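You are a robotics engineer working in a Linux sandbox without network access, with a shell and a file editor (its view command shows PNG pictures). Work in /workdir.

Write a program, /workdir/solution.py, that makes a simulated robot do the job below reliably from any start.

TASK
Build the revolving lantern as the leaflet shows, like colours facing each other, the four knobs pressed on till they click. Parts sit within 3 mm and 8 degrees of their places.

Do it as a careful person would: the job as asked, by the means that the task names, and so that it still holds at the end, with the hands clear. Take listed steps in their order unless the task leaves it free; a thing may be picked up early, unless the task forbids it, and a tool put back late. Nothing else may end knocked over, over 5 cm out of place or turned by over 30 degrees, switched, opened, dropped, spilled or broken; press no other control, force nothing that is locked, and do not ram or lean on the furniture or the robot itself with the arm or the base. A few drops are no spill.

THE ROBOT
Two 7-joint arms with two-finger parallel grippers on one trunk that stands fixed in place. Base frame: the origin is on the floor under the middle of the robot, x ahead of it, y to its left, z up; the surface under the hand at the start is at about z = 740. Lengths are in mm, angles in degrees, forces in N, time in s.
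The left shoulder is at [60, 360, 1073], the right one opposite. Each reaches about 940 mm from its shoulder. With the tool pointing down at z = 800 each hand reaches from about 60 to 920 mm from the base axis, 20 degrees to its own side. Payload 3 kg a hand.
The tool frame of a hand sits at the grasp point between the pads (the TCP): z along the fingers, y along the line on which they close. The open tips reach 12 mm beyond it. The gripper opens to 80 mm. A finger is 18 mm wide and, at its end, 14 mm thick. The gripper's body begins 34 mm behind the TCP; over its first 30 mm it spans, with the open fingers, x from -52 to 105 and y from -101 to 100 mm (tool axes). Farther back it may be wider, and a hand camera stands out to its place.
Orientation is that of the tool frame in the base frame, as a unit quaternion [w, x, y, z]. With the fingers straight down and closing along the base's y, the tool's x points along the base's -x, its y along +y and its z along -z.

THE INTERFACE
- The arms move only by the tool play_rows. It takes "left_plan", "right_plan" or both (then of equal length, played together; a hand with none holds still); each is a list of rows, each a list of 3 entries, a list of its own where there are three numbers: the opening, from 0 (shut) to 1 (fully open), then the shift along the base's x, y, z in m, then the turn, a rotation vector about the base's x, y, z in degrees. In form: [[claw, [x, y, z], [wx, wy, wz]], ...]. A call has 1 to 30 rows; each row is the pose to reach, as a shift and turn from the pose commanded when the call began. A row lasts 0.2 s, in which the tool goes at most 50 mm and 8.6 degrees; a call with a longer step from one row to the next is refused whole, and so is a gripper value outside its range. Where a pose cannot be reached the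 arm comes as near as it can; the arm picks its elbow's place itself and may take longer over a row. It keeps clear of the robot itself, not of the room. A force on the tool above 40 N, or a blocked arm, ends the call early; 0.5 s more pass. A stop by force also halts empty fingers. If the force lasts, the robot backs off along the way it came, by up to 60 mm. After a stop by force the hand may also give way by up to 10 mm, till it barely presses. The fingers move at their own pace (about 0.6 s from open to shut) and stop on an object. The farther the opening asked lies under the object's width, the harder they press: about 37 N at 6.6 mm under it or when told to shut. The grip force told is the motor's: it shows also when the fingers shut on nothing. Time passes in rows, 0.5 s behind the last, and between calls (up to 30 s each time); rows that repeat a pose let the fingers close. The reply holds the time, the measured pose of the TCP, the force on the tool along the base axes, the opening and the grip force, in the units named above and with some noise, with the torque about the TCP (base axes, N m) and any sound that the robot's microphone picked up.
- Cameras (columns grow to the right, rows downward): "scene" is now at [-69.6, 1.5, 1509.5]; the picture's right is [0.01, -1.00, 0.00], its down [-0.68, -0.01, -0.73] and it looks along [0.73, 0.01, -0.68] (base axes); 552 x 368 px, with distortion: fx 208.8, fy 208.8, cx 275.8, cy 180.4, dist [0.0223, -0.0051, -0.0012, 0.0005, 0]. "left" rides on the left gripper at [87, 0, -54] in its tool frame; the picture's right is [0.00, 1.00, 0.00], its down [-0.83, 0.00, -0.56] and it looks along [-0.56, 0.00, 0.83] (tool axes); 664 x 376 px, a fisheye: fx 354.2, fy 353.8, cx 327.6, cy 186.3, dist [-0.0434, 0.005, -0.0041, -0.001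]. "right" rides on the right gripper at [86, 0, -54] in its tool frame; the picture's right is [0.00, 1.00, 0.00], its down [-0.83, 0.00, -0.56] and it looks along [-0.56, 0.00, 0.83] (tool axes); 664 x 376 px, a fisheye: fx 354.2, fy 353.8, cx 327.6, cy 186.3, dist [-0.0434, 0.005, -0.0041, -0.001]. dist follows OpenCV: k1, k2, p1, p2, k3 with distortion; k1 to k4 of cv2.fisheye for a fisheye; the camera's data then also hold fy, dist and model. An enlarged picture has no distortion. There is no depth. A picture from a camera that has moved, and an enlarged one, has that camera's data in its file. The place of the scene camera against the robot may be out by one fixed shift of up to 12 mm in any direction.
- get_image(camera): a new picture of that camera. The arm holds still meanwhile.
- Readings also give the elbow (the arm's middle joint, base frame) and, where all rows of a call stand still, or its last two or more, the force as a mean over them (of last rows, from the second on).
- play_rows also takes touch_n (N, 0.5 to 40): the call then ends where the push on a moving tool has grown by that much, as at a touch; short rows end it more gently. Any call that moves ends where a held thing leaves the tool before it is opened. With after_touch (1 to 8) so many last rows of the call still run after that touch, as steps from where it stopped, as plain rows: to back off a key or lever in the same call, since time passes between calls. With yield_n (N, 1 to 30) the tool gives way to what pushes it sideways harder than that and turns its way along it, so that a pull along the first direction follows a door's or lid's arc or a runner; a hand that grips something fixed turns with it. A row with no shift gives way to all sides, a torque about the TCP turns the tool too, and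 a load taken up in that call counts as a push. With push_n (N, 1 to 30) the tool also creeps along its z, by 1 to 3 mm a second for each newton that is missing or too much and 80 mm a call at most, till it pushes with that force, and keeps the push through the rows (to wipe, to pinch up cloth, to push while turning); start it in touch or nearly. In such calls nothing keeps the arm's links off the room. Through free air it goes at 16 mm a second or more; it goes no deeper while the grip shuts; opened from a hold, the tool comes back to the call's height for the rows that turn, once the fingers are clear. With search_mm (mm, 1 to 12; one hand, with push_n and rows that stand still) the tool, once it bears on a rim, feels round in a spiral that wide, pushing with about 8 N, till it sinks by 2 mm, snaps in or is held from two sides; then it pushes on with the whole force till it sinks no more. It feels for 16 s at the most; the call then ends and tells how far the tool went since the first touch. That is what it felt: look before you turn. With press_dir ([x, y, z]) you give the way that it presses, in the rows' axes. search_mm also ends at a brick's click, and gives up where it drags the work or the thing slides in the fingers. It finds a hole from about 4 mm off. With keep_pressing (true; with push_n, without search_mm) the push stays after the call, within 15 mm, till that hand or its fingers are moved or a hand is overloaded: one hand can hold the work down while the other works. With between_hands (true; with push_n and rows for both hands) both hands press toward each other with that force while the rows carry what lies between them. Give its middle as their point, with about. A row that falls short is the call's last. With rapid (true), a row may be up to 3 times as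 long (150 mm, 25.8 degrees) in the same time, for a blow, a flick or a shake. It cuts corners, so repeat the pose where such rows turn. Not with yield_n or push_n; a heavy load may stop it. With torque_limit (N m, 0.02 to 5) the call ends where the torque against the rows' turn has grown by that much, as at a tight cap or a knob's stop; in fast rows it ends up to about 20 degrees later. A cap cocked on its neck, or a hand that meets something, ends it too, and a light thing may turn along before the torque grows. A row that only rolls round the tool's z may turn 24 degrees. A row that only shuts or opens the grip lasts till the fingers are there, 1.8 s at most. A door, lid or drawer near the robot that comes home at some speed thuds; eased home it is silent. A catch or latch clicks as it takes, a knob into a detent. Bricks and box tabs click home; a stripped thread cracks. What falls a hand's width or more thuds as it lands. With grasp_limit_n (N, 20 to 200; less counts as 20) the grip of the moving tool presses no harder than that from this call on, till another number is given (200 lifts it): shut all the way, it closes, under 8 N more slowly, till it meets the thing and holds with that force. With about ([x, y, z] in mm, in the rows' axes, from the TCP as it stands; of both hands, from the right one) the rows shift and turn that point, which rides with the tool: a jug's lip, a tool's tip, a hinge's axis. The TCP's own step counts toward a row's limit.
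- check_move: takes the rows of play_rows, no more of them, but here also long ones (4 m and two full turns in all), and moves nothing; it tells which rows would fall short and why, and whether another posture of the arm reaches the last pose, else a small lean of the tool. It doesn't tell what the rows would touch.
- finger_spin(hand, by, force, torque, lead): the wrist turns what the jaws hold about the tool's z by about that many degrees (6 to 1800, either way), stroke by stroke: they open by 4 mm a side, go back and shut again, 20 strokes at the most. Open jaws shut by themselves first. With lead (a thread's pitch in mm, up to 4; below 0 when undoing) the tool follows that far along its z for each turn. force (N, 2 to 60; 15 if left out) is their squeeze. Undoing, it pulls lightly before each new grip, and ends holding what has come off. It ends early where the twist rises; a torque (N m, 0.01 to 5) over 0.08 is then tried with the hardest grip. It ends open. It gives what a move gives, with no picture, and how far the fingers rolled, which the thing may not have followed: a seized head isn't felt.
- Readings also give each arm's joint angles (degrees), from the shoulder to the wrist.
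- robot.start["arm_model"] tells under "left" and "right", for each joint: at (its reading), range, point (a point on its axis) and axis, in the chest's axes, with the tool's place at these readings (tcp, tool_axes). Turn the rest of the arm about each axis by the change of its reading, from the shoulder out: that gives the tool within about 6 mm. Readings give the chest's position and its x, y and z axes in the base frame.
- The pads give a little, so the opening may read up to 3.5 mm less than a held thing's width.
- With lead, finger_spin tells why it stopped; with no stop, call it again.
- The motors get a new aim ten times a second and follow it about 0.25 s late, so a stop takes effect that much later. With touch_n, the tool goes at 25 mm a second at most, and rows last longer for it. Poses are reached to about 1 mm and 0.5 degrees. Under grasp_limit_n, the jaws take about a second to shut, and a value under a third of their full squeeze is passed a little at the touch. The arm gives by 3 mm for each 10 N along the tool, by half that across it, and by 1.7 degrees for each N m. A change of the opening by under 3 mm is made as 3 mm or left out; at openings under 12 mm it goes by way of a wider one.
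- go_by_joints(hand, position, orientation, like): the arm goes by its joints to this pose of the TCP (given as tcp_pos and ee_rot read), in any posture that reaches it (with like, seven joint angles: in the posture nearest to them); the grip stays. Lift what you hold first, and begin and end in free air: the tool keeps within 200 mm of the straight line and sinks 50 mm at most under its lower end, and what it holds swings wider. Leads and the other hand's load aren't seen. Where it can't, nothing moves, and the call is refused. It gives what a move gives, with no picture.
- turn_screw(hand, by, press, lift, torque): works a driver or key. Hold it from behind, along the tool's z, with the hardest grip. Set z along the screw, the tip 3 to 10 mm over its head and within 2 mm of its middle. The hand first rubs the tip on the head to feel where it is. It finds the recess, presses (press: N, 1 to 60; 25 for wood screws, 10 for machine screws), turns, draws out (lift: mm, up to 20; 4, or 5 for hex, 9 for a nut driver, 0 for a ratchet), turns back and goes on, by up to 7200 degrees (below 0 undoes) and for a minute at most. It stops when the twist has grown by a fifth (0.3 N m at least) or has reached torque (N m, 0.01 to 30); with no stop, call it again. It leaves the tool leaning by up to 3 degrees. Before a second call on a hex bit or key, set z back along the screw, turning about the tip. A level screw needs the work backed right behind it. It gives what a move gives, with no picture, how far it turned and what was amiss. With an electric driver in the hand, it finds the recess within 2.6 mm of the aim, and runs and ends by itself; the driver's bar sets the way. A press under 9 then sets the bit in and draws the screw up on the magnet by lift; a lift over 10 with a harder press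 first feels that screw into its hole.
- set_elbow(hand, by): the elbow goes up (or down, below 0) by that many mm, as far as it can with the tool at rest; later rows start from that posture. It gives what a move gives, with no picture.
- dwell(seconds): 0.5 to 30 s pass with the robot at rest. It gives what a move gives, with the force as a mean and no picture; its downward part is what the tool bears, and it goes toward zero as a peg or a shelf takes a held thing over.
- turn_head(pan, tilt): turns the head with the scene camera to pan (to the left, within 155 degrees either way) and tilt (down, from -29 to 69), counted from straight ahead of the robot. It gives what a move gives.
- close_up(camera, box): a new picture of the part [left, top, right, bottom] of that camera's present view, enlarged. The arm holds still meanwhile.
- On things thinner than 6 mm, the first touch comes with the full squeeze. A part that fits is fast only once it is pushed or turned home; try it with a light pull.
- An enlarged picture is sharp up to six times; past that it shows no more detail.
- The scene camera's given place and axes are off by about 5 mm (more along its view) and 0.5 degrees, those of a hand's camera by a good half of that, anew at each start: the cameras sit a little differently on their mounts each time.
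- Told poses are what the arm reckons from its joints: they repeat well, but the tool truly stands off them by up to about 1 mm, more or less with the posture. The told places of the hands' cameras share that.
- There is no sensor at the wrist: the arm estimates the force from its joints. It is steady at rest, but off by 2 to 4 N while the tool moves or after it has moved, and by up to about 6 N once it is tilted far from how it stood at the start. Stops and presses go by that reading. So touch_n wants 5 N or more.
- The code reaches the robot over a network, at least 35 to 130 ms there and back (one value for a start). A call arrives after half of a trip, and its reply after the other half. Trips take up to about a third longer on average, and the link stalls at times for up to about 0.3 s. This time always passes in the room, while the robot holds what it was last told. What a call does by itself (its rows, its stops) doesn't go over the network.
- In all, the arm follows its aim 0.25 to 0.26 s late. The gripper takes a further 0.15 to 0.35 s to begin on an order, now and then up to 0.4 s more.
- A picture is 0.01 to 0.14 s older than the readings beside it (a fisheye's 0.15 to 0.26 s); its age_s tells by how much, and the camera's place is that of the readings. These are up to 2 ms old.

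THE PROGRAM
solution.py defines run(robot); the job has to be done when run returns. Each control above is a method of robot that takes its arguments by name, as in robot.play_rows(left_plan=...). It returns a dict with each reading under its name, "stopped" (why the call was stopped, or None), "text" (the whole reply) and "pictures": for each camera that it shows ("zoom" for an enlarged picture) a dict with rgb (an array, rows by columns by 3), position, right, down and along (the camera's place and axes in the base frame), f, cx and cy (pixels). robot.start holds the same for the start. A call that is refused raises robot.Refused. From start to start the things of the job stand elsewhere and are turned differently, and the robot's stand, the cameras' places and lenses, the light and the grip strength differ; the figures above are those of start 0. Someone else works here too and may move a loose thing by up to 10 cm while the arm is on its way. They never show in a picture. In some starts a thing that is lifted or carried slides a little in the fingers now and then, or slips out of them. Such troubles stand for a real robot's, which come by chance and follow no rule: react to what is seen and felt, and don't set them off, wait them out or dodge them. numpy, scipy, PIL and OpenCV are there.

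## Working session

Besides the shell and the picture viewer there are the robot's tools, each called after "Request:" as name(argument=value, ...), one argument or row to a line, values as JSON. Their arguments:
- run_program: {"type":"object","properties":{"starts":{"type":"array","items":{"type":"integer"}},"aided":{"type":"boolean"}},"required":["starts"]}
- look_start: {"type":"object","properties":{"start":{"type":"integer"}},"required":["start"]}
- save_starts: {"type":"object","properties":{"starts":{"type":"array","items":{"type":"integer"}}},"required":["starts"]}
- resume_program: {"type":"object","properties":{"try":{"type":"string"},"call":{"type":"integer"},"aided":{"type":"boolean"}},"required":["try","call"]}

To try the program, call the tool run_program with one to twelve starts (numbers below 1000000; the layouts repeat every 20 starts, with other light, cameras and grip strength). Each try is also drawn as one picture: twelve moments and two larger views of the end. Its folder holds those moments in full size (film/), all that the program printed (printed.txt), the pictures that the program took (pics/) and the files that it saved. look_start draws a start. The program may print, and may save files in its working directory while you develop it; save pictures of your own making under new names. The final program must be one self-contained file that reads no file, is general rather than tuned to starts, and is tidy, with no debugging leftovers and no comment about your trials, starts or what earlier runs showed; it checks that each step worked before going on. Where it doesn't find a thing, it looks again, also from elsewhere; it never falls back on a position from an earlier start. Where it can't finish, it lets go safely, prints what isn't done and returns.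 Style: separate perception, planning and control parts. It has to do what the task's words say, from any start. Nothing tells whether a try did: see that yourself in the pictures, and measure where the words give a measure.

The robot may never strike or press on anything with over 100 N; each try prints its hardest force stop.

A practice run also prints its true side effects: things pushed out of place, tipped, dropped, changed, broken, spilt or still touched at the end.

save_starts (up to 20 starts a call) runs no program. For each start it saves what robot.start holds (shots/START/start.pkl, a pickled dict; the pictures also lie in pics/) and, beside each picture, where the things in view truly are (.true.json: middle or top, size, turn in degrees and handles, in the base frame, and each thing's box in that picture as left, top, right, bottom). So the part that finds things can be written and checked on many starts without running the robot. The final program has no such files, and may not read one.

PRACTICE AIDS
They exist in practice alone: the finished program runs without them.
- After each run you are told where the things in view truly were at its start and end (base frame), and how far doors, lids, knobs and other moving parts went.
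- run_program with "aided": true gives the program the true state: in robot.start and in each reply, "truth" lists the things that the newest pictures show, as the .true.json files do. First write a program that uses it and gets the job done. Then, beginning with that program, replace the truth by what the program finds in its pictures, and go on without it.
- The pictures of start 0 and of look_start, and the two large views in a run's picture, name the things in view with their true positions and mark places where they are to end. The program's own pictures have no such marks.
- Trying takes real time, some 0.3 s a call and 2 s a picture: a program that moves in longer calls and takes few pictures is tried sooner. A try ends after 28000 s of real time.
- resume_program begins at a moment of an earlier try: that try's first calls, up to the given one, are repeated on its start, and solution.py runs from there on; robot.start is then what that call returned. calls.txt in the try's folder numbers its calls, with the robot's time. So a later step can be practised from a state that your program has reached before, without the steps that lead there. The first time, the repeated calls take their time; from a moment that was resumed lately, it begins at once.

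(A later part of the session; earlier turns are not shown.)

View /tmp/m.png

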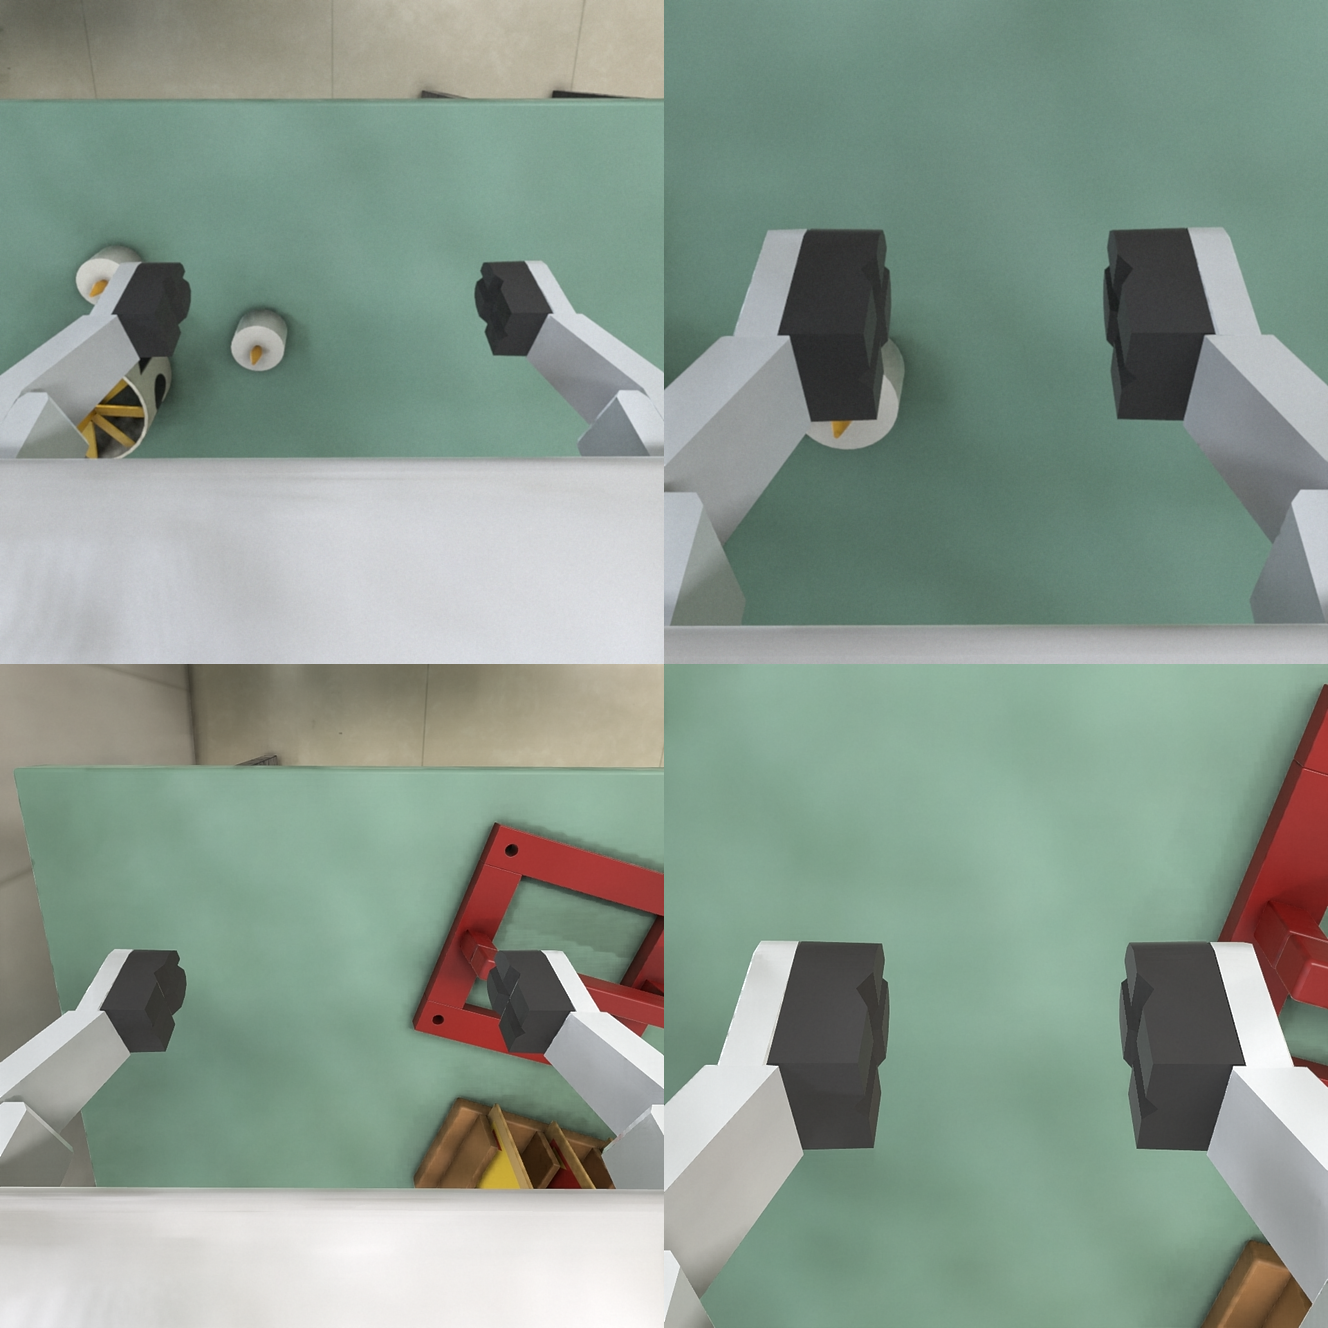

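```bash
cd /workdir; ls; ls src dev; wc -l src/*; cat build.sh; cat lg
```

```text
__pycache__
build.sh
dev
lg
mont.py
pics
runs
shots
show_truth.py
solution.py
src
start0
dev:
common.py
dims.py
dims2.py
e1.py
e2.py
e3.py
e4.py
e5.py
feas.py
feas2.py
lib0.py
mat.py
rect.py
trace.py
vf.py
x1.py

src:
a_geometry.py
b_parts.py
c_vision.py
d_survey.py
e_cameras.py
f_planning.py
g_control.py
h_job.py
  150 src/a_geometry.py
  177 src/b_parts.py
  261 src/c_vision.py
  128 src/d_survey.py
  158 src/e_cameras.py
  317 src/f_planning.py
   96 src/g_control.py
  306 src/h_job.py
 1593 total
#!/bin/bash
# ./build.sh [final | extra dev files...]
cd /workdir
if [ "$1" = final ]; then cat src/[a-z]_*.py > solution.py; else cat src/[a-z]_*.py "$@" dev/trace.py > solution.py; fi
python3 -m py_compile solution.py && wc -l solution.py
#!/bin/bash
# lg RUNPREFIX [from-pattern] [lines] : compact log
f=$(ls -d /workdir/runs/$1* | head -1)/log.txt
if [ -n "$2" ]; then sed -n "/$2/,\$p" $f; else cat $f; fi | head -${3:-1000} | sed 's/ *||.*//'
```

```bash
cd /workdir; cat src/a_geometry.py src/b_parts.py
```

```text
import itertools
from dataclasses import dataclass, field

import cv2
import numpy as np
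from scipy import ndimage, optimize
from scipy.spatial.transform import Rotation

# =============================================================================
# Geometry: poses are 4 x 4 matrices, lengths in mm, angles in degrees
# =============================================================================

UP = np.array([0.0, 0.0, 1.0])


def turn(vector):
    return Rotation.from_rotvec(vector, degrees=True).as_matrix()


def turn_between(start, end):
    """The rotation vector, in base axes, that takes one pose's axes to the other's."""
    return Rotation.from_matrix(end[:3, :3] @ start[:3, :3].T).as_rotvec(degrees=True)


def pose(position=(0, 0, 0), yaw=0.0, axes=None):
    matrix = np.eye(4)
    matrix[:3, :3] = turn([0, 0, yaw]) if axes is None else axes
    matrix[:3, 3] = position
    return matrix


def inverse(matrix):
    return pose(-matrix[:3, 3] @ matrix[:3, :3], axes=matrix[:3, :3].T)


def moved(matrix, points):
    return np.asarray(points, float) @ matrix[:3, :3].T + matrix[:3, 3]


def shifted(matrix, shift):
    return pose(matrix[:3, 3] + shift, axes=matrix[:3, :3])


def raised(matrix, height):
    return shifted(matrix, height * UP)


def lengthwise(matrix, length):
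    return shifted(matrix, length * matrix[:3, 2])


def small_motion(twist):
    return pose(twist[:3], axes=turn(twist[3:]))


def offset_between(start, end):
    return np.r_[end[:3, 3] - start[:3, 3], turn_between(start, end)]


def angle_between(start, end):
    return float(np.linalg.norm(turn_between(start, end)))


def blend(start, end, share):
    return pose(start[:3, 3] + share * (end[:3, 3] - start[:3, 3]),
                axes=turn(share * turn_between(start, end)) @ start[:3, :3])


def yaw_of(matrix):
    return np.degrees(np.arctan2(matrix[1, 0], matrix[0, 0]))


def tilt_of(matrix):
    return np.degrees(np.arccos(np.clip(matrix[2, 2], -1, 1)))


def wrapped(angle, period=360.0):
    return (angle + period / 2) % period - period / 2


def unit(vectors):
    return vectors / np.maximum(np.linalg.norm(vectors, axis=-1, keepdims=True), 1e-9)


def distance(first, second):
    return float(np.linalg.norm(first[:3, 3] - second[:3, 3]))


def tool_axes(yaw, pitch=0.0):
    """Fingers down, closing level; with pitch they lean toward `yaw`, away from the camera's side."""
    return turn([0, 0, yaw]) @ turn([0, -pitch, 0]) @ np.diag([-1.0, 1.0, -1.0])


class Mesh:
    """Triangles with a material each, and the edges between them."""

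    def __init__(self, *pieces):
        self.pieces = pieces
        corners, triangles, materials = [], [], []
        for rings, material in pieces:
            count, sides = rings.shape[:2]
            index = sum(map(len, corners)) + np.arange(count * sides).reshape(count, sides)
            after = np.roll(index, -1, axis=1)
            faces = np.concatenate([np.stack([index[:-1], after[:-1], after[1:]], -1),
                                    np.stack([index[:-1], after[1:], index[1:]], -1)]).reshape(-1, 3)
            corners.append(rings.reshape(-1, 3))
            triangles.append(faces)
            materials += [material] * len(faces)
        self.corners = np.concatenate(corners)
        triangles = np.concatenate(triangles)
        a, b, c = self.corners[triangles].transpose(1, 0, 2)
        normals = np.cross(b - a, c - a)
        real = np.linalg.norm(normals, axis=1) > 1e-6
        self.triangles, self.normals = triangles[real], unit(normals[real])
        self.materials = np.array(materials)[real]
        self.edges, self.edge_faces = self._edges()
        self.centre = (self.corners.min(0) + self.corners.max(0)) / 2
        self.radius = np.linalg.norm(self.corners - self.centre, axis=1).max()

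    def _edges(self):
        faces_of = {}
        for face, triangle in enumerate(self.triangles):
            for i, j in itertools.combinations(sorted(triangle), 2):
                faces_of.setdefault((i, j), []).append(face)
        bent = [(edge, (faces[0], faces[-1])) for edge, faces in faces_of.items()
                if len(faces) == 1 or self.normals[faces[0]] @ self.normals[faces[1]] < 0.9999]
        return np.array([edge for edge, _ in bent]), np.array([faces for _, faces in bent])


def joined(bodies):
    """One mesh made of several (mesh, pose)."""
    return Mesh(*[(moved(at, rings), material) for mesh, at in bodies for rings, material in mesh.pieces])


def lathe(profile, material, at=(0, 0, 0), sides=24):
    """A turned piece; the (radius, height) profile runs upward along the outer side."""
    angles = np.arange(sides) * 2 * np.pi / sides
    rings = [np.c_[r * np.cos(angles), r * np.sin(angles), np.full(sides, z)] for r, z in profile]
    return np.array(rings) + at, material


def square_lathe(profile, material, at=(0, 0, 0)):
    rings = [[(h, -h, z), (h, h, z), (-h, h, z), (-h, -h, z)] for h, z in profile]
    return np.array(rings, float) + at, material


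def block(low, high, material):
    low, high = np.array(low, float), np.array(high, float)
    rings, _ = square_lathe([(0, -1), (1, -1), (1, 1), (0, 1)], material)
    return rings * (high - low) / 2 + (high + low) / 2, material


# =============================================================================
# The kit: shapes of the parts, and where the leaflet puts them on the base
# =============================================================================

GREEN, RED, WOOD, BRASS, WHITE, STEEL, BLACK, BROWN, YELLOW, DARK = range(10)
MATERIAL_COLOURS = [(0.39, 0.50, 0.43), (0.46, 0.15, 0.14), (0.55, 0.45, 0.26), (0.38, 0.31, 0.10),
                    (0.62, 0.62, 0.60), (0.45, 0.45, 0.45), (0.12, 0.12, 0.12), (0.36, 0.25, 0.15),
                    (0.68, 0.57, 0.18), (0.14, 0.11, 0.09)]

TABLE_Z = 740.0
CORNERS = ((1, 1), (1, -1), (-1, 1), (-1, -1))
BASE_HALF, BASE_FLOOR = 90.0, 22.0
ROD_OFFSET, ROD_TOP = 65.0, 167.0
RING_OFFSET, RING_TOP, BOSS_TOP, SOCKET_TOP = 36.0, 29.0, 36.0, 27.0
POST_LENGTH, PANEL_SIZE, TOP_PLATE, SPINDLE_LENGTH = 124.0, 116.0, 8.5, 93.0
POST_RACK_FLOOR, PANEL_RACK_FLOOR, PANEL_SLOTS = 12.0, 10.0, (-72, -24, 24, 72)


def ring(outer, inner, top, at, bore):
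    """A brass ring on the base; its walls mirror the red floor."""
    return [lathe([(outer, BASE_FLOOR), (outer, top)], RED, at), lathe([(outer, top), (inner, top)], BRASS, at),
            lathe([(inner, top), (inner, BASE_FLOOR)], bore, at)]


def base_mesh():
    slab = [(0, 1.2), (87.6, 1.2), (89.2, 2), (89.9, 3.6), (89.9, 19.4), (89.2, 21.2), (87.4, 22), (0, 22)]
    pieces = [square_lathe(slab, RED)] + ring(11, 7.7, BOSS_TOP, (0, 0, 0), DARK)
    for side in (1, -1):
        pieces += ring(22, 20, RING_TOP, (0, side * RING_OFFSET, 0), RED)
    for i, j in CORNERS:
        at = (i * ROD_OFFSET, j * ROD_OFFSET, 0)
        wall = [(13.6, BASE_FLOOR), (13.6, SOCKET_TOP), (11.6, SOCKET_TOP), (10.8, SOCKET_TOP - 1), (10.8, BASE_FLOOR)]
        rod = [(3, BASE_FLOOR), (3, ROD_TOP - 1.5), (1.7, ROD_TOP), (0, ROD_TOP)]
        pieces += [square_lathe(wall, RED, at), lathe(rod, STEEL, at, 12)]
    return Mesh(*pieces)


def post_mesh():
    ribs = [block((6.1 * i - 3.9, 6.1 * j - 3.9, 0), (6.1 * i + 3.9, 6.1 * j + 3.9, POST_LENGTH), WOOD)
            for i, j in CORNERS]
    bore = lathe([(0, -0.05), (3.45, -0.05), (3.45, POST_LENGTH + 0.05), (0, POST_LENGTH + 0.05)], DARK, sides=12)
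    return Mesh(*ribs, block((-5.5, -5.5, 0), (5.5, 5.5, POST_LENGTH), WOOD), bore)


def panel_mesh(*colour):
    """A panel, with its coloured field where the colour is given."""
    half = PANEL_SIZE / 2
    return Mesh(block((-half, -1.5, 0), (half, 1.5, PANEL_SIZE), WOOD),
                *[block((-50, -1.55, half - 50), (50, 1.55, half + 50), material) for material in colour])


def top_mesh():
    frame = square_lathe([(52, 0), (77.8, 0), (77.8, TOP_PLATE), (52, TOP_PLATE), (52, 0)], RED)
    legs = [block((-6.8, y - 7.8, TOP_PLATE), (6.8, y + 7.8, 29), RED) for y in (63.6, -63.6)]
    holes = [lathe([(4, TOP_PLATE + 0.05), (0, TOP_PLATE + 0.05)], DARK, (i * ROD_OFFSET, j * ROD_OFFSET, 0), 16)
             for i, j in CORNERS]
    return Mesh(frame, block((-6.8, -71.4, 28.6), (6.8, 71.4, 43.5), RED), *legs, *holes)


def wheel_mesh():
    return Mesh(lathe([(41.2, 0), (43.2, 0), (43.2, 38), (41.2, 38)], WHITE, sides=32),
                lathe([(41.2, 38), (41.2, 0)], DARK, sides=32),
                lathe([(7.1, 34), (7.1, 59), (5, 62), (0, 62)], YELLOW, sides=16))


def finger_mesh(width):
    """The fingers in the tool frame, a little oversize, for telling what they hide."""
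    pieces = []
    for side in (1, -1):
        for inner, outer, low, high in ((0, 15.5, -7, 12.5), (7, 27, -36, -6)):
            y = sorted([side * (width / 2 + inner), side * (width / 2 + outer)])
            pieces.append(block((-10, y[0], low), (10, y[1], high), BLACK))
    return Mesh(*pieces)


HAND = Mesh(block((-23, -104, -126), (23, 104, -34), BLACK), block((-52, -17, -80), (-19, 17, -42), BLACK),
            block((76, -13, -78), (108, 13, -44), BLACK), block((19, -6, -96), (80, 6, -70), BLACK),
            lathe([(0, -260), (48, -260), (48, -104), (0, -104)], BLACK, sides=12))


@dataclass(eq=False)
class Kind:
    """A sort of part. Its frame stands upright with the origin in the middle of its underside."""
    name: str
    mesh: Mesh
    period: float = 0.0       # the turn about its axis after which it is the same; 0 for a round part
    width: float = 0.0        # across the jaws
    grips: tuple = ()         # places of the TCP in the part's frame, the best first
    pitches: tuple = ()       # leans of the tool, the best first
    entry: float = 0.0        # how far above its seat it first meets the lantern
    grip_yaw: float = 0.0
    squeeze: float = 200.0

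    @property
    def height(self):
        return self.mesh.corners[:, 2].max()

    @property
    def opening(self):
        return max(self.width + 10, 16)


BASE = Kind("base", base_mesh(), 180)
LIGHT = Kind("tea light", Mesh(lathe([(0, 0), (18.1, 0), (18.1, 19), (0, 19)], WHITE),
                               lathe([(3, 19), (4.2, 24.3), (1, 33.5), (0, 33.5)], BRASS, sides=12)),
             width=36, grips=((0, 0, 22),), pitches=(0, 8, 15), entry=7, squeeze=25)
SPINDLE = Kind("spindle", Mesh(lathe([(0, 0), (7, 0), (7, 29), (0, 29)], BRASS),
                               lathe([(2.2, 29), (2.2, 87), (0.7, 93), (0, 93)], STEEL, sides=12)),
               width=4.4, grips=((0, 0, 80), (0, 0, 86)), pitches=(15, 20, 8, 25, 0, 30, 35, 40, 45), entry=14)
WHEEL = Kind("shadow wheel", wheel_mesh(), width=14, grips=((0, 0, 56),), pitches=(0, 8, 15, 22), entry=53)
POST = Kind("post", post_mesh(), 90, 20, ((0, 0, 117),), (20, 25, 15, 30, 10, 35, 40, 0, 45), entry=145)
PANEL, RED_PANEL, YELLOW_PANEL = (
    Kind(name, panel_mesh(*colour), 180, 3, ((0, 0, 106), (-20, 0, 106), (20, 0, 106)),
         (15, 20, 10, 25, 30, 0, 35, 40, 45), entry=119)
    for name, *colour in (("panel",), ("red panel", RED), ("yellow panel", YELLOW)))
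TOP = Kind("top", top_mesh(), 180, 13.6, ((0, 0, 39),), (0, 10, 20, 30, -10, -20), entry=21, grip_yaw=90)
KNOB = Kind("knob", Mesh(lathe([(0, 0), (8.5, 0), (8.5, 17.2), (4, 23), (0, 23)], BRASS)),
            width=17, grips=((0, 0, 18),), pitches=(0, 10, 20, 30), entry=12.5)
POST_RACK = Kind("post rack", Mesh(block((-25, -138, 0), (25, 138, POST_RACK_FLOOR), BROWN),
                                   lathe([(11.5, 12), (11.5, 22), (8.5, 22), (8.5, 12)], BROWN, (0, -108, 0))), 360)
PANEL_RACK = Kind("panel rack", Mesh(block((-45, -95, 0), (45, 95, PANEL_RACK_FLOOR), BROWN), *[
    block((-45, slot + y - 2.5, PANEL_RACK_FLOOR), (45, slot + y + 2.5, 33), BROWN)
    for slot in PANEL_SLOTS for y in (4.7, -4.7)]), 180)
LEAFLET = Kind("leaflet", Mesh(*[block((9.4 * k, -230, 17.6 * k), (9.4 * k + 10, 230, 17.6 * k + 17.6), WHITE)
                                 for k in range(15)]), 360)
LEAFLET_FOOT = Mesh(block((0, -214, 0), (1, 214, 40), WHITE), block((-30, -214, 0), (0, 214, 0.1), GREEN))

RACK_CONTENTS = {
    POST_RACK: [(SPINDLE, pose((0, -108, POST_RACK_FLOOR)))]
    + [(POST, pose((0, y, POST_RACK_FLOOR))) for y in (-54, 0, 54, 108)],
    PANEL_RACK: [(PANEL, pose((0, y, PANEL_RACK_FLOOR))) for y in PANEL_SLOTS]}

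WHEEL_SEAT = 62.0


def corner_seats(height):
    return [pose((i * ROD_OFFSET, j * ROD_OFFSET, height)) for i, j in CORNERS]


# The leaflet's steps in their order; the base's y runs through its rings.
STEPS = (
    [(LIGHT, pose((0, side * RING_OFFSET, BASE_FLOOR))) for side in (-1, 1)]
    + [(SPINDLE, pose((0, 0, BASE_FLOOR))), (WHEEL, pose((0, 0, WHEEL_SEAT)))]
    + [(POST, seat) for seat in corner_seats(BASE_FLOOR)]
    + [(RED_PANEL, pose((side * ROD_OFFSET, 0, SOCKET_TOP), 90)) for side in (1, -1)]
    + [(YELLOW_PANEL, pose((0, side * ROD_OFFSET, SOCKET_TOP))) for side in (1, -1)]
    + [(TOP, pose((0, 0, BASE_FLOOR + POST_LENGTH)))]
    + [(KNOB, seat) for seat in corner_seats(BASE_FLOOR + POST_LENGTH + TOP_PLATE)])


@dataclass(eq=False)
class Thing:
    kind: Kind
    at: np.ndarray

    @property
    def body(self):
        return self.kind.mesh, self.at


class Bench:
    """What is believed to stand where. The poses of the built parts are kept in the base's frame."""

    def __init__(self):
        self.base = None
        self.fixtures, self.loose, self.built = [], [], []

    def lantern(self):
        return [self.base.body] + [(part.kind.mesh, self.base.at @ part.at) for part in self.built]

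    def surroundings(self, without=None):
        return [thing.body for thing in self.fixtures + self.loose if thing is not without]

    def bodies(self, without=None):
        return (self.lantern() if self.base else []) + self.surroundings(without)
```

```bash
cd /workdir; cat src/c_vision.py src/d_survey.py
```

```text
# =============================================================================
# Perception: pictures, and fitting the parts' shapes to the edges in them
# =============================================================================

def tones(rgb):
    """Two hue features and a faint brightness feature of balanced colours."""
    total = rgb.sum(-1) + 0.08
    return np.stack([(rgb[..., 0] - rgb[..., 1]) / total, (rgb[..., 1] - rgb[..., 2]) / total,
                     0.06 * np.log(total)], -1)


MATERIAL_TONES = tones(np.array(MATERIAL_COLOURS))


class View:
    """An enlarged picture with balanced colours.

    `camera` has the axes right, down and along; `tool` is the hand that carried it; `blinds` are the hands in view.
    """

    def __init__(self, picture, gains):
        self.rgb = np.asarray(picture["rgb"], np.float32)[..., :3] * np.asarray(gains, np.float32) / 255
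        self.told = camera_pose(picture)
        self.camera = self.told
        self.focal, self.centre = picture["f"], np.array([picture["cx"], picture["cy"]])
        self.size = np.array(self.rgb.shape[1::-1])
        self.tool, self.blinds = None, []

    @property
    def eye(self):
        return self.camera[:3, 3]

    def project(self, points):
        local = moved(inverse(self.camera), points)
        return self.centre + self.focal * local[..., :2] / np.maximum(local[..., 2:], 1.0)

    def depth(self, points):
        return (points - self.eye) @ self.camera[:3, 2]

    def rays(self, pixels):
        flat = (np.asarray(pixels, float) - self.centre) / self.focal
        return np.concatenate([flat, np.ones_like(flat[..., :1])], -1) @ self.camera[:3, :3].T

    def on_level(self, pixels, height):
        rays = self.rays(pixels)
        return self.eye + rays * (height - self.eye[2]) / np.minimum(rays[..., 2:], -1e-3)

    def shows(self, points, margin=0.0):
        pixels = self.project(points)
        return np.all((pixels >= margin) & (pixels <= self.size - 1 - margin), -1) & (self.depth(points) > 10)

    def colours(self, pixels):
        flat = np.asarray(pixels, np.float32).reshape(len(pixels), -1, 2)
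        colours = cv2.remap(self.rgb, flat, None, cv2.INTER_LINEAR, borderMode=cv2.BORDER_REPLICATE)
        return colours.reshape(np.shape(pixels)[:-1] + (3,))


def camera_pose(picture):
    axes = np.array([picture["right"], picture["down"], picture["along"]], float).T
    return pose(picture["position"], axes=Rotation.from_matrix(axes).as_matrix())


class Sight:
    """Casts rays from a view into a list of (mesh, pose)."""

    def __init__(self, view, bodies):
        self.view = view
        corners = np.concatenate([moved(at, mesh.corners)[mesh.triangles] for mesh, at in bodies])
        normals = np.concatenate([mesh.normals @ at[:3, :3].T for mesh, at in bodies])
        materials = np.concatenate([mesh.materials for mesh, _ in bodies])
        owners = np.concatenate([np.full(len(mesh.triangles), k) for k, (mesh, _) in enumerate(bodies)])
        pixels = view.project(corners)
        offsets = np.einsum("ij,ij->i", corners[:, 0] - view.eye, normals)
        keep = ((offsets < 0) & (view.depth(corners).max(1) > 5)
                & np.all((pixels.max(1) >= 0) & (pixels.min(1) <= view.size), -1))
        spokes = unit(corners[keep] - view.eye)
        self.walls = np.cross(spokes, np.roll(spokes, -1, axis=1)).transpose(1, 2, 0).astype(np.float32)
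        self.offsets, self.normals = offsets[keep], normals[keep]
        self.materials, self.owners = materials[keep], owners[keep]

    def cast(self, pixels):
        """Depth, material, normal and body of what each pixel shows; the table where nothing is hit."""
        rays = self.view.rays(pixels)
        count = len(rays)
        depth, material = np.full(count, 1e6), np.full(count, GREEN)
        normal, owner = np.tile(UP, (count, 1)), np.full(count, -1)
        ray, face = np.nonzero(np.all(rays.astype(np.float32) @ self.walls <= 0, axis=0))
        reach = self.offsets[face] / np.minimum(np.einsum("ij,ij->i", rays[ray], self.normals[face]), -1e-9)
        order = np.argsort(-reach)
        ray, face = ray[order], face[order]
        depth[ray], material[ray] = reach[order], self.materials[face]
        normal[ray], owner[ray] = self.normals[face], self.owners[face]
        return depth, material, normal, owner


class Outline:
    """Points on the edges of a mesh that a view should show, each with the change of tone across it."""

    def __init__(self, view, mesh, at, others=(), count=450):
        self.view = view
        edge, share = self._spread(view, mesh, at, count)
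        ends = mesh.corners[mesh.edges[edge]]
        local = ends[:, 0] + share[:, None] * (ends[:, 1] - ends[:, 0])
        points = moved(at, local)
        pixels = view.project(points)
        along = unit(view.project(moved(at, local + 0.1 * unit(ends[:, 1] - ends[:, 0]))) - pixels)
        across = np.c_[-along[:, 1], along[:, 0]]
        sight = Sight(view, [(mesh, at), *others, *view.blinds])
        _, near_material, near_normal, near_owner = sight.cast(pixels - 1.2 * across)
        _, far_material, far_normal, far_owner = sight.cast(pixels + 1.2 * across)
        visible = (sight.cast(pixels)[0] > view.depth(points) - 1.0) & ((near_owner == 0) | (far_owner == 0))
        for side in (-7, 7):
            visible &= sight.cast(pixels + side * across)[1] != BLACK
        contrast = MATERIAL_TONES[far_material] - MATERIAL_TONES[near_material]
        coloured = (np.linalg.norm(contrast, axis=1) > 0.07) & (near_material != STEEL) & (far_material != STEEL)
        shaded = (near_material != far_material) | (np.einsum("ij,ij->i", near_normal, far_normal) < 0.7)
        keep = visible & (coloured | shaded) & view.shows(points, 6)
        self.edge, self.share = edge[keep], share[keep]
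        self.local, self.pixels = local[keep], pixels[keep]
        self.along, self.across = along[keep], across[keep]
        self.contrast, self.coloured = contrast[keep], coloured[keep]
        self.points = points[keep]
        self.scale = view.focal / view.depth(self.points)

    @staticmethod
    def _spread(view, mesh, at, count):
        """Evenly spaced places on the silhouette and on the sharp edges that face the camera."""
        ends = mesh.corners[mesh.edges]
        normals = mesh.normals[mesh.edge_faces]
        facing = np.einsum("ikj,ij->ik", normals, moved(inverse(at), view.eye) - ends[:, 0]) > 0
        sharp = np.einsum("ij,ij->i", normals[:, 0], normals[:, 1]) < 0.7
        sharp |= mesh.edge_faces[:, 0] == mesh.edge_faces[:, 1]
        chosen = np.flatnonzero((facing[:, 0] != facing[:, 1]) | (sharp & facing[:, 0]))
        pixels = np.clip(view.project(moved(at, ends[chosen])), -view.size, 2 * view.size)
        lengths = np.linalg.norm(pixels[:, 1] - pixels[:, 0], axis=1) + 1e-6
        marks = np.cumsum(lengths)
        places = np.arange(2.0, marks[-1], max(3.0, marks[-1] / (2 * count)))
        which = np.searchsorted(marks, places)
        return chosen[which], 1 - (marks[which] - places) / lengths[which]

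    def __len__(self):
        return len(self.pixels)

    def scan(self, reach):
        """Measures, out to `reach` mm across every point, how much the picture looks like its edge."""
        half = int(np.clip(reach * self.scale.max(), 4, 160)) + 4
        self.offsets = np.arange(-half, half + 1.0)
        self.reach = np.clip(reach * self.scale, 3, half - 4)
        grid = (self.pixels[:, None, None] + self.offsets[:, None, None] * self.across[:, None, None]
                + np.arange(-2.0, 3)[:, None] * self.along[:, None, None])
        colours = self.view.colours(grid).mean(2)
        change = ndimage.gaussian_filter1d(tones(colours), 1.3, axis=1, order=1) * 4.5
        size = np.linalg.norm(self.contrast, axis=1)[:, None]
        by_hue = np.einsum("ijk,ik->ij", change, unit(self.contrast)) / np.maximum(size, 0.07)
        by_shade = np.linalg.norm(change * [1, 1, 3], axis=2) / 0.1
        self.response = np.where(self.coloured[:, None], by_hue, by_shade).clip(0)
        self.slope = np.linalg.norm(ndimage.gaussian_filter1d(colours, 1.0, axis=1, order=1), axis=2)
        return self

    def matches(self):
        """Where each edge was found, in pixels, and how far that is to be trusted."""
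        rows = np.arange(len(self))
        peak = self.response >= ndimage.maximum_filter1d(self.response, 3, axis=1)
        away = np.abs(self.offsets) / self.reach[:, None]
        merit = np.where(peak & (away <= 1), np.minimum(self.response, 0.8) * (1 - 0.6 * away), 0)
        best = merit.argmax(1).clip(2, len(self.offsets) - 3)
        trust = np.where(merit.max(1) > 0, np.clip((self.response[rows, best] - 0.2) / 0.3, 0, 1), 0)
        best = best - 1 + self.slope[rows[:, None], best[:, None] + [-1, 0, 1]].argmax(1)
        before, here, after = (self.slope[rows, best + step] for step in (-1, 0, 1))
        finer = np.clip(0.5 * (after - before) / np.maximum(2 * here - before - after, 1e-6), -0.7, 0.7)
        found = self.pixels + (self.offsets[best] + finer)[:, None] * self.across
        return found, trust * np.where(self.coloured, 1.0, 0.4)

    def misses(self, at, found):
        return np.einsum("ij,ij->i", found - self.view.project(moved(at, self.local)), self.across)

    def levers(self, frame):
        """How many pixels each edge moves per mm and degree that the mesh moves in `frame`."""
        view = self.view
        slant = np.einsum("ij,ij->i", self.across, (self.pixels - view.centre) / view.focal)
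        push = self.scale[:, None] * np.c_[self.across, -slant] @ view.camera[:3, :3].T
        moment = np.radians(np.cross(self.points - frame[:3, 3], push))
        return np.c_[push @ frame[:3, :3], moment @ frame[:3, :3]]


def firm_weights(outline, misses, trust, tolerance):
    """Least-squares weights that ignore edges found farther off than about `tolerance` mm."""
    limit = np.maximum(tolerance * outline.scale, 1.0)
    noise = np.hypot(0.5, 0.05 * outline.scale)
    return trust / (1 + (misses / limit) ** 2) ** 2 / noise ** 2 * min(1.0, 40 / len(outline))


@dataclass
class Fit:
    at: np.ndarray
    support: float
    covariance: np.ndarray


def best_twist(outlines, frame, spread, generator):
    """Searches the motions within `spread` for the one that lays the most edges on strong responses."""
    levers = [outline.levers(frame) for outline in outlines]
    centres, width = np.zeros((1, 6)), spread.copy()
    for _ in range(5):
        twists = np.concatenate([centres, centres[generator.integers(len(centres), size=700)]
                                 + generator.normal(size=(700, 6)) * width])
        scores = -0.004 * np.sum((twists / spread) ** 2, axis=1)
        for outline, lever in zip(outlines, levers):
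            blur = max(0.3 * np.median(np.linalg.norm(lever * width, axis=1)), 0.6)
            weight = np.where(outline.coloured, 1.0, 0.3)
            merit = ndimage.maximum_filter1d(np.minimum(outline.response, 0.7), 2 * int(blur) + 1, axis=1)
            merit = ndimage.gaussian_filter1d(merit, blur / 2, axis=1) * (weight / weight.sum())[:, None]
            columns = np.rint(twists @ lever.T - outline.offsets[0]).astype(int).clip(0, len(outline.offsets) - 1)
            scores += merit[np.arange(len(outline)), columns].sum(1) / len(outlines)
        centres, width = twists[np.argsort(-scores)[:25]], width * 0.5
    return centres[0]


def fit_pose(views, mesh, guess, spread, frame=None, others=()):
    """Fits a mesh to the views. `spread` tells how far it may have moved along and about `frame`'s axes."""
    frame = pose(guess[:3, 3]) if frame is None else frame
    spread = np.maximum(np.array(spread, float), 1e-3)
    leeway = max(spread[:3].max(), np.radians(spread[3:].max()) * mesh.radius)
    twist, information, support = np.zeros(6), np.diag(spread ** -2.0), 0.0
    generator = np.random.default_rng(0)

    def placed():
        return frame @ small_motion(twist) @ inverse(frame) @ guess

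    def scanned(reach):
        outlines = [Outline(view, mesh, placed(), others) for view in views]
        return [outline.scan(reach) for outline in outlines if len(outline) >= 12]

    share = 1.0
    while share == 1.0 or share * leeway > 1.5:
        outlines = scanned(3 * leeway * share)
        if not outlines:
            return Fit(guess, 0.0, np.diag(spread ** 2))
        twist += best_twist(outlines, frame @ small_motion(twist), spread * share, generator)
        share *= 0.3
    for reach in (1.6, 0.9, 0.6):
        outlines = scanned(reach)
        if not outlines:
            return Fit(guess, 0.0, np.diag(spread ** 2))
        matches = [outline.matches() for outline in outlines]
        levers = [outline.levers(frame @ small_motion(twist)) for outline in outlines]
        for _ in range(4):
            information, pull, agreed = np.diag(spread ** -2.0), -twist / spread ** 2, []
            for outline, (found, trust), lever in zip(outlines, matches, levers):
                misses = outline.misses(placed(), found)
                weights = firm_weights(outline, misses, trust, 0.4 * reach)
                information += lever.T @ (weights[:, None] * lever)
                pull += lever.T @ (weights * misses)
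                close = np.abs(misses) < np.maximum(0.5 * outline.scale, 1.3)
                agreed.append((close & (trust > 0.1))[outline.coloured])
            twist += np.linalg.solve(information, pull)
        agreed = np.concatenate(agreed)
        support = agreed.sum() / max(len(agreed), 20)
    return Fit(placed(), float(support), np.linalg.inv(information))


# =============================================================================
# Perception: finding things on the table by their colours and sizes
# =============================================================================

FAMILIES = ((GREEN,), (RED,), (WOOD, BRASS, BROWN, YELLOW), (WHITE, STEEL, BLACK, DARK))
FAMILY_OF = np.array([[material in family for family in FAMILIES].index(True) for material in range(DARK + 1)])


def table_gains(pictures):
    """The gains that give the table top, the commonest greenish colour in the pictures, its known colour."""
    colours = np.concatenate([np.asarray(picture["rgb"], float)[::4, ::4, :3].reshape(-1, 3) for picture in pictures])
    colours = colours[colours[:, 1] > np.maximum(colours[:, 0], 30)]
    greenness = (2 * colours[:, 1] - colours[:, 0] - colours[:, 2]) / colours.sum(1)
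    typical = np.median(colours[greenness > np.median(greenness)], axis=0)
    hues = tones(colours / 255)[:, :2]
    for _ in range(3):
        typical = np.median(colours[np.linalg.norm(hues - tones(typical / 255)[:2], axis=1) < 0.03], axis=0)
    return np.array(MATERIAL_COLOURS[GREEN]) / (typical / 255)


def family_shares(rgb):
    """How much each colour belongs to each family of materials."""
    apart = np.sum((tones(rgb)[..., None, :2] - MATERIAL_TONES[:, :2]) ** 2, axis=-1) / (2 * 0.03 ** 2)
    apart = np.stack([apart[..., list(family)].min(-1) for family in FAMILIES], -1)
    likely = np.exp(apart.min(-1, keepdims=True) - apart)
    return (likely / likely.sum(-1, keepdims=True)).astype(np.float32)


class Probes:
    """Points spread over the surface of a mesh as it rests on the table, and the corners of its hull."""

    def __init__(self, mesh, rest, count=260):
        generator = np.random.default_rng(0)
        corners = moved(rest, mesh.corners)
        triangles, normals = corners[mesh.triangles], mesh.normals @ rest[:3, :3].T
        areas = np.linalg.norm(np.cross(*(triangles[:, 1:] - triangles[:, :1]).transpose(1, 0, 2)), axis=1)
        areas = np.cumsum(areas * (normals[:, 2] > -0.5))
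        faces = generator.permutation(np.searchsorted(areas, (np.arange(count) + 0.5) / count * areas[-1]))
        self.points = np.einsum("ij,ijk->ik", generator.dirichlet((1, 1, 1), count), triangles[faces])
        self.normals, self.families = normals[faces], FAMILY_OF[mesh.materials[faces]]
        self.hull = corners[np.unique((corners @ generator.normal(size=(3, 60))).argmax(0))]


class Chart:
    """Pictures taken from one place, laid flat on the table top."""

    CELL, LOW, HIGH = 2.0, np.array([470.0, -600.0]), np.array([1230.0, 700.0])
    AROUND = np.array([(np.cos(a), np.sin(a)) for a in np.arange(12) * np.pi / 6]).T

    def __init__(self, views):
        self.views, self.eye, self.known = views, views[0].eye, []
        xs, ys = (np.arange(low, high, self.CELL) for low, high in zip(self.LOW, self.HIGH))
        grid = np.stack(np.meshgrid(xs, ys, [TABLE_Z], indexing="ij"), -1)[:, :, 0]
        rgb, self.open = np.zeros(grid.shape), np.zeros(grid.shape[:2], np.uint8)
        for view in views:
            shown = view.shows(grid)
            rgb[shown], self.open[shown] = view.colours(view.project(grid))[shown], 1
        self.shares = family_shares(rgb)
        self.layers = {}

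    def cells(self, points):
        flat = self.eye[:2] + (points[..., :2] - self.eye[:2]) * (
            (self.eye[2] - TABLE_Z) / np.maximum(self.eye[2] - points[..., 2:], 1.0))
        return (flat - self.LOW) / self.CELL

    def explain(self, mesh, at):
        """Takes what a known thing covers out of the search."""
        self.known.append((mesh, at))
        self.layers = {}
        for rings, _ in mesh.pieces:
            outline = cv2.convexHull(np.rint(self.cells(moved(at, rings))[..., ::-1]).astype(np.int32).reshape(-1, 2))
            cv2.fillConvexPoly(self.open, outline, 0)
            cv2.polylines(self.open, [outline], True, 0, 4)

    def _evidence(self, blur):
        """One layer for each family, and a last one for anything but table."""
        if blur not in self.layers:
            anything = 1 - self.shares[..., :1]
            layers = np.concatenate([1 - anything, (anything + self.shares[..., 1:]) / 2, anything], -1)
            layers[self.open == 0] = (0.4, 0.4, 0.4, 0.4, 0.0)
            layers = cv2.GaussianBlur(layers, (0, 0), blur / self.CELL)
            self.layers[blur] = np.pad(layers, ((1, 1), (1, 1), (0, 0)))
        return self.layers[blur]

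    def _scores(self, evidence, probes, places, count):
        """For places (x, y, yaw): the share of the mesh that shows its colours, less what spills over its outline."""
        def read(cells, layer):
            index = np.clip(np.rint(cells) + 1, 0, np.array(evidence.shape[:2]) - 1).astype(int)
            return evidence[index[..., 0], index[..., 1], layer]

        axes = turn(np.outer(places[:, 2], UP)).transpose(0, 2, 1)
        origins = np.c_[places[:, :2], np.full(len(places), TABLE_Z)][:, None]
        toward = unit(self.eye - origins) @ axes.transpose(0, 2, 1)
        weights = np.maximum(toward[:, 0] @ probes.normals[:count].T, 0)
        covered = read(self.cells(probes.points[:count] @ axes + origins), probes.families[:count])
        hull = self.cells(probes.hull @ axes + origins)
        rim = np.take_along_axis(hull, (hull @ self.AROUND).argmax(1)[..., None], 1) + self.AROUND.T * 7 / self.CELL
        rim = np.concatenate([rim, (rim + np.roll(rim, 1, axis=1)) / 2], 1)
        return np.sum(weights * covered, 1) / weights.sum(1) - 0.6 * read(rim, -1).mean(1)

    def search(self, mesh, low, high, rest=np.eye(4)):
        """The pose, between these bounds on (x, y, yaw), where the colours suit the mesh best, and its score."""
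        probes, generator = Probes(mesh, rest), np.random.default_rng(0)
        step = np.clip(mesh.radius / 6, 5, 16)
        width = np.array([step, step, np.degrees(1.5 * step / mesh.radius)])
        places = np.stack(np.meshgrid(*map(np.arange, low, np.add(high, 1e-3), width)), -1).reshape(-1, 3)
        scores = np.concatenate([self._scores(self._evidence(step / 3), probes, some, 60)
                                 for some in np.array_split(places, len(places) // 2000 + 1)])
        for kept in (80, 40, 20, 8):
            places, width = places[np.argsort(-scores)[:kept]], width / 2
            places = np.concatenate([places, places[generator.integers(len(places), size=300)]
                                     + generator.normal(size=(300, 3)) * width]).clip(low, high)
            scores = self._scores(self._evidence(max(width[0] / 2, 1.0)), probes, places, None)
        x, y, yaw = places[scores.argmax()]
        return pose((x, y, TABLE_Z), yaw) @ rest, float(scores.max())

    def find(self, mesh, low, high, rest=np.eye(4)):
        """Searches by colour in narrow ranges of yaw and lets the edges decide. Gives a Fit, or None."""
        cuts = np.linspace(low[2], high[2], max(int((high[2] - low[2]) / 20), 1) + 1)
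        guesses = [self.search(mesh, (*low[:2], start), (*high[:2], end), rest) for start, end in zip(cuts, cuts[1:])]
        least = max(0.5, max(score for _, score in guesses) - 0.15)
        spread = (6, 6, 0, 0, 0, 6 if high[2] > low[2] else 0)
        fits = [(fit_pose(self.views, mesh, at, spread, others=self.known), score)
                for at, score in guesses if score >= least]
        fit, score = max(fits, key=lambda pair: pair[0].support + pair[1], default=(None, 0))
        return fit if fit and fit.support > 0.28 and fit.support + score > 1.0 else None
```

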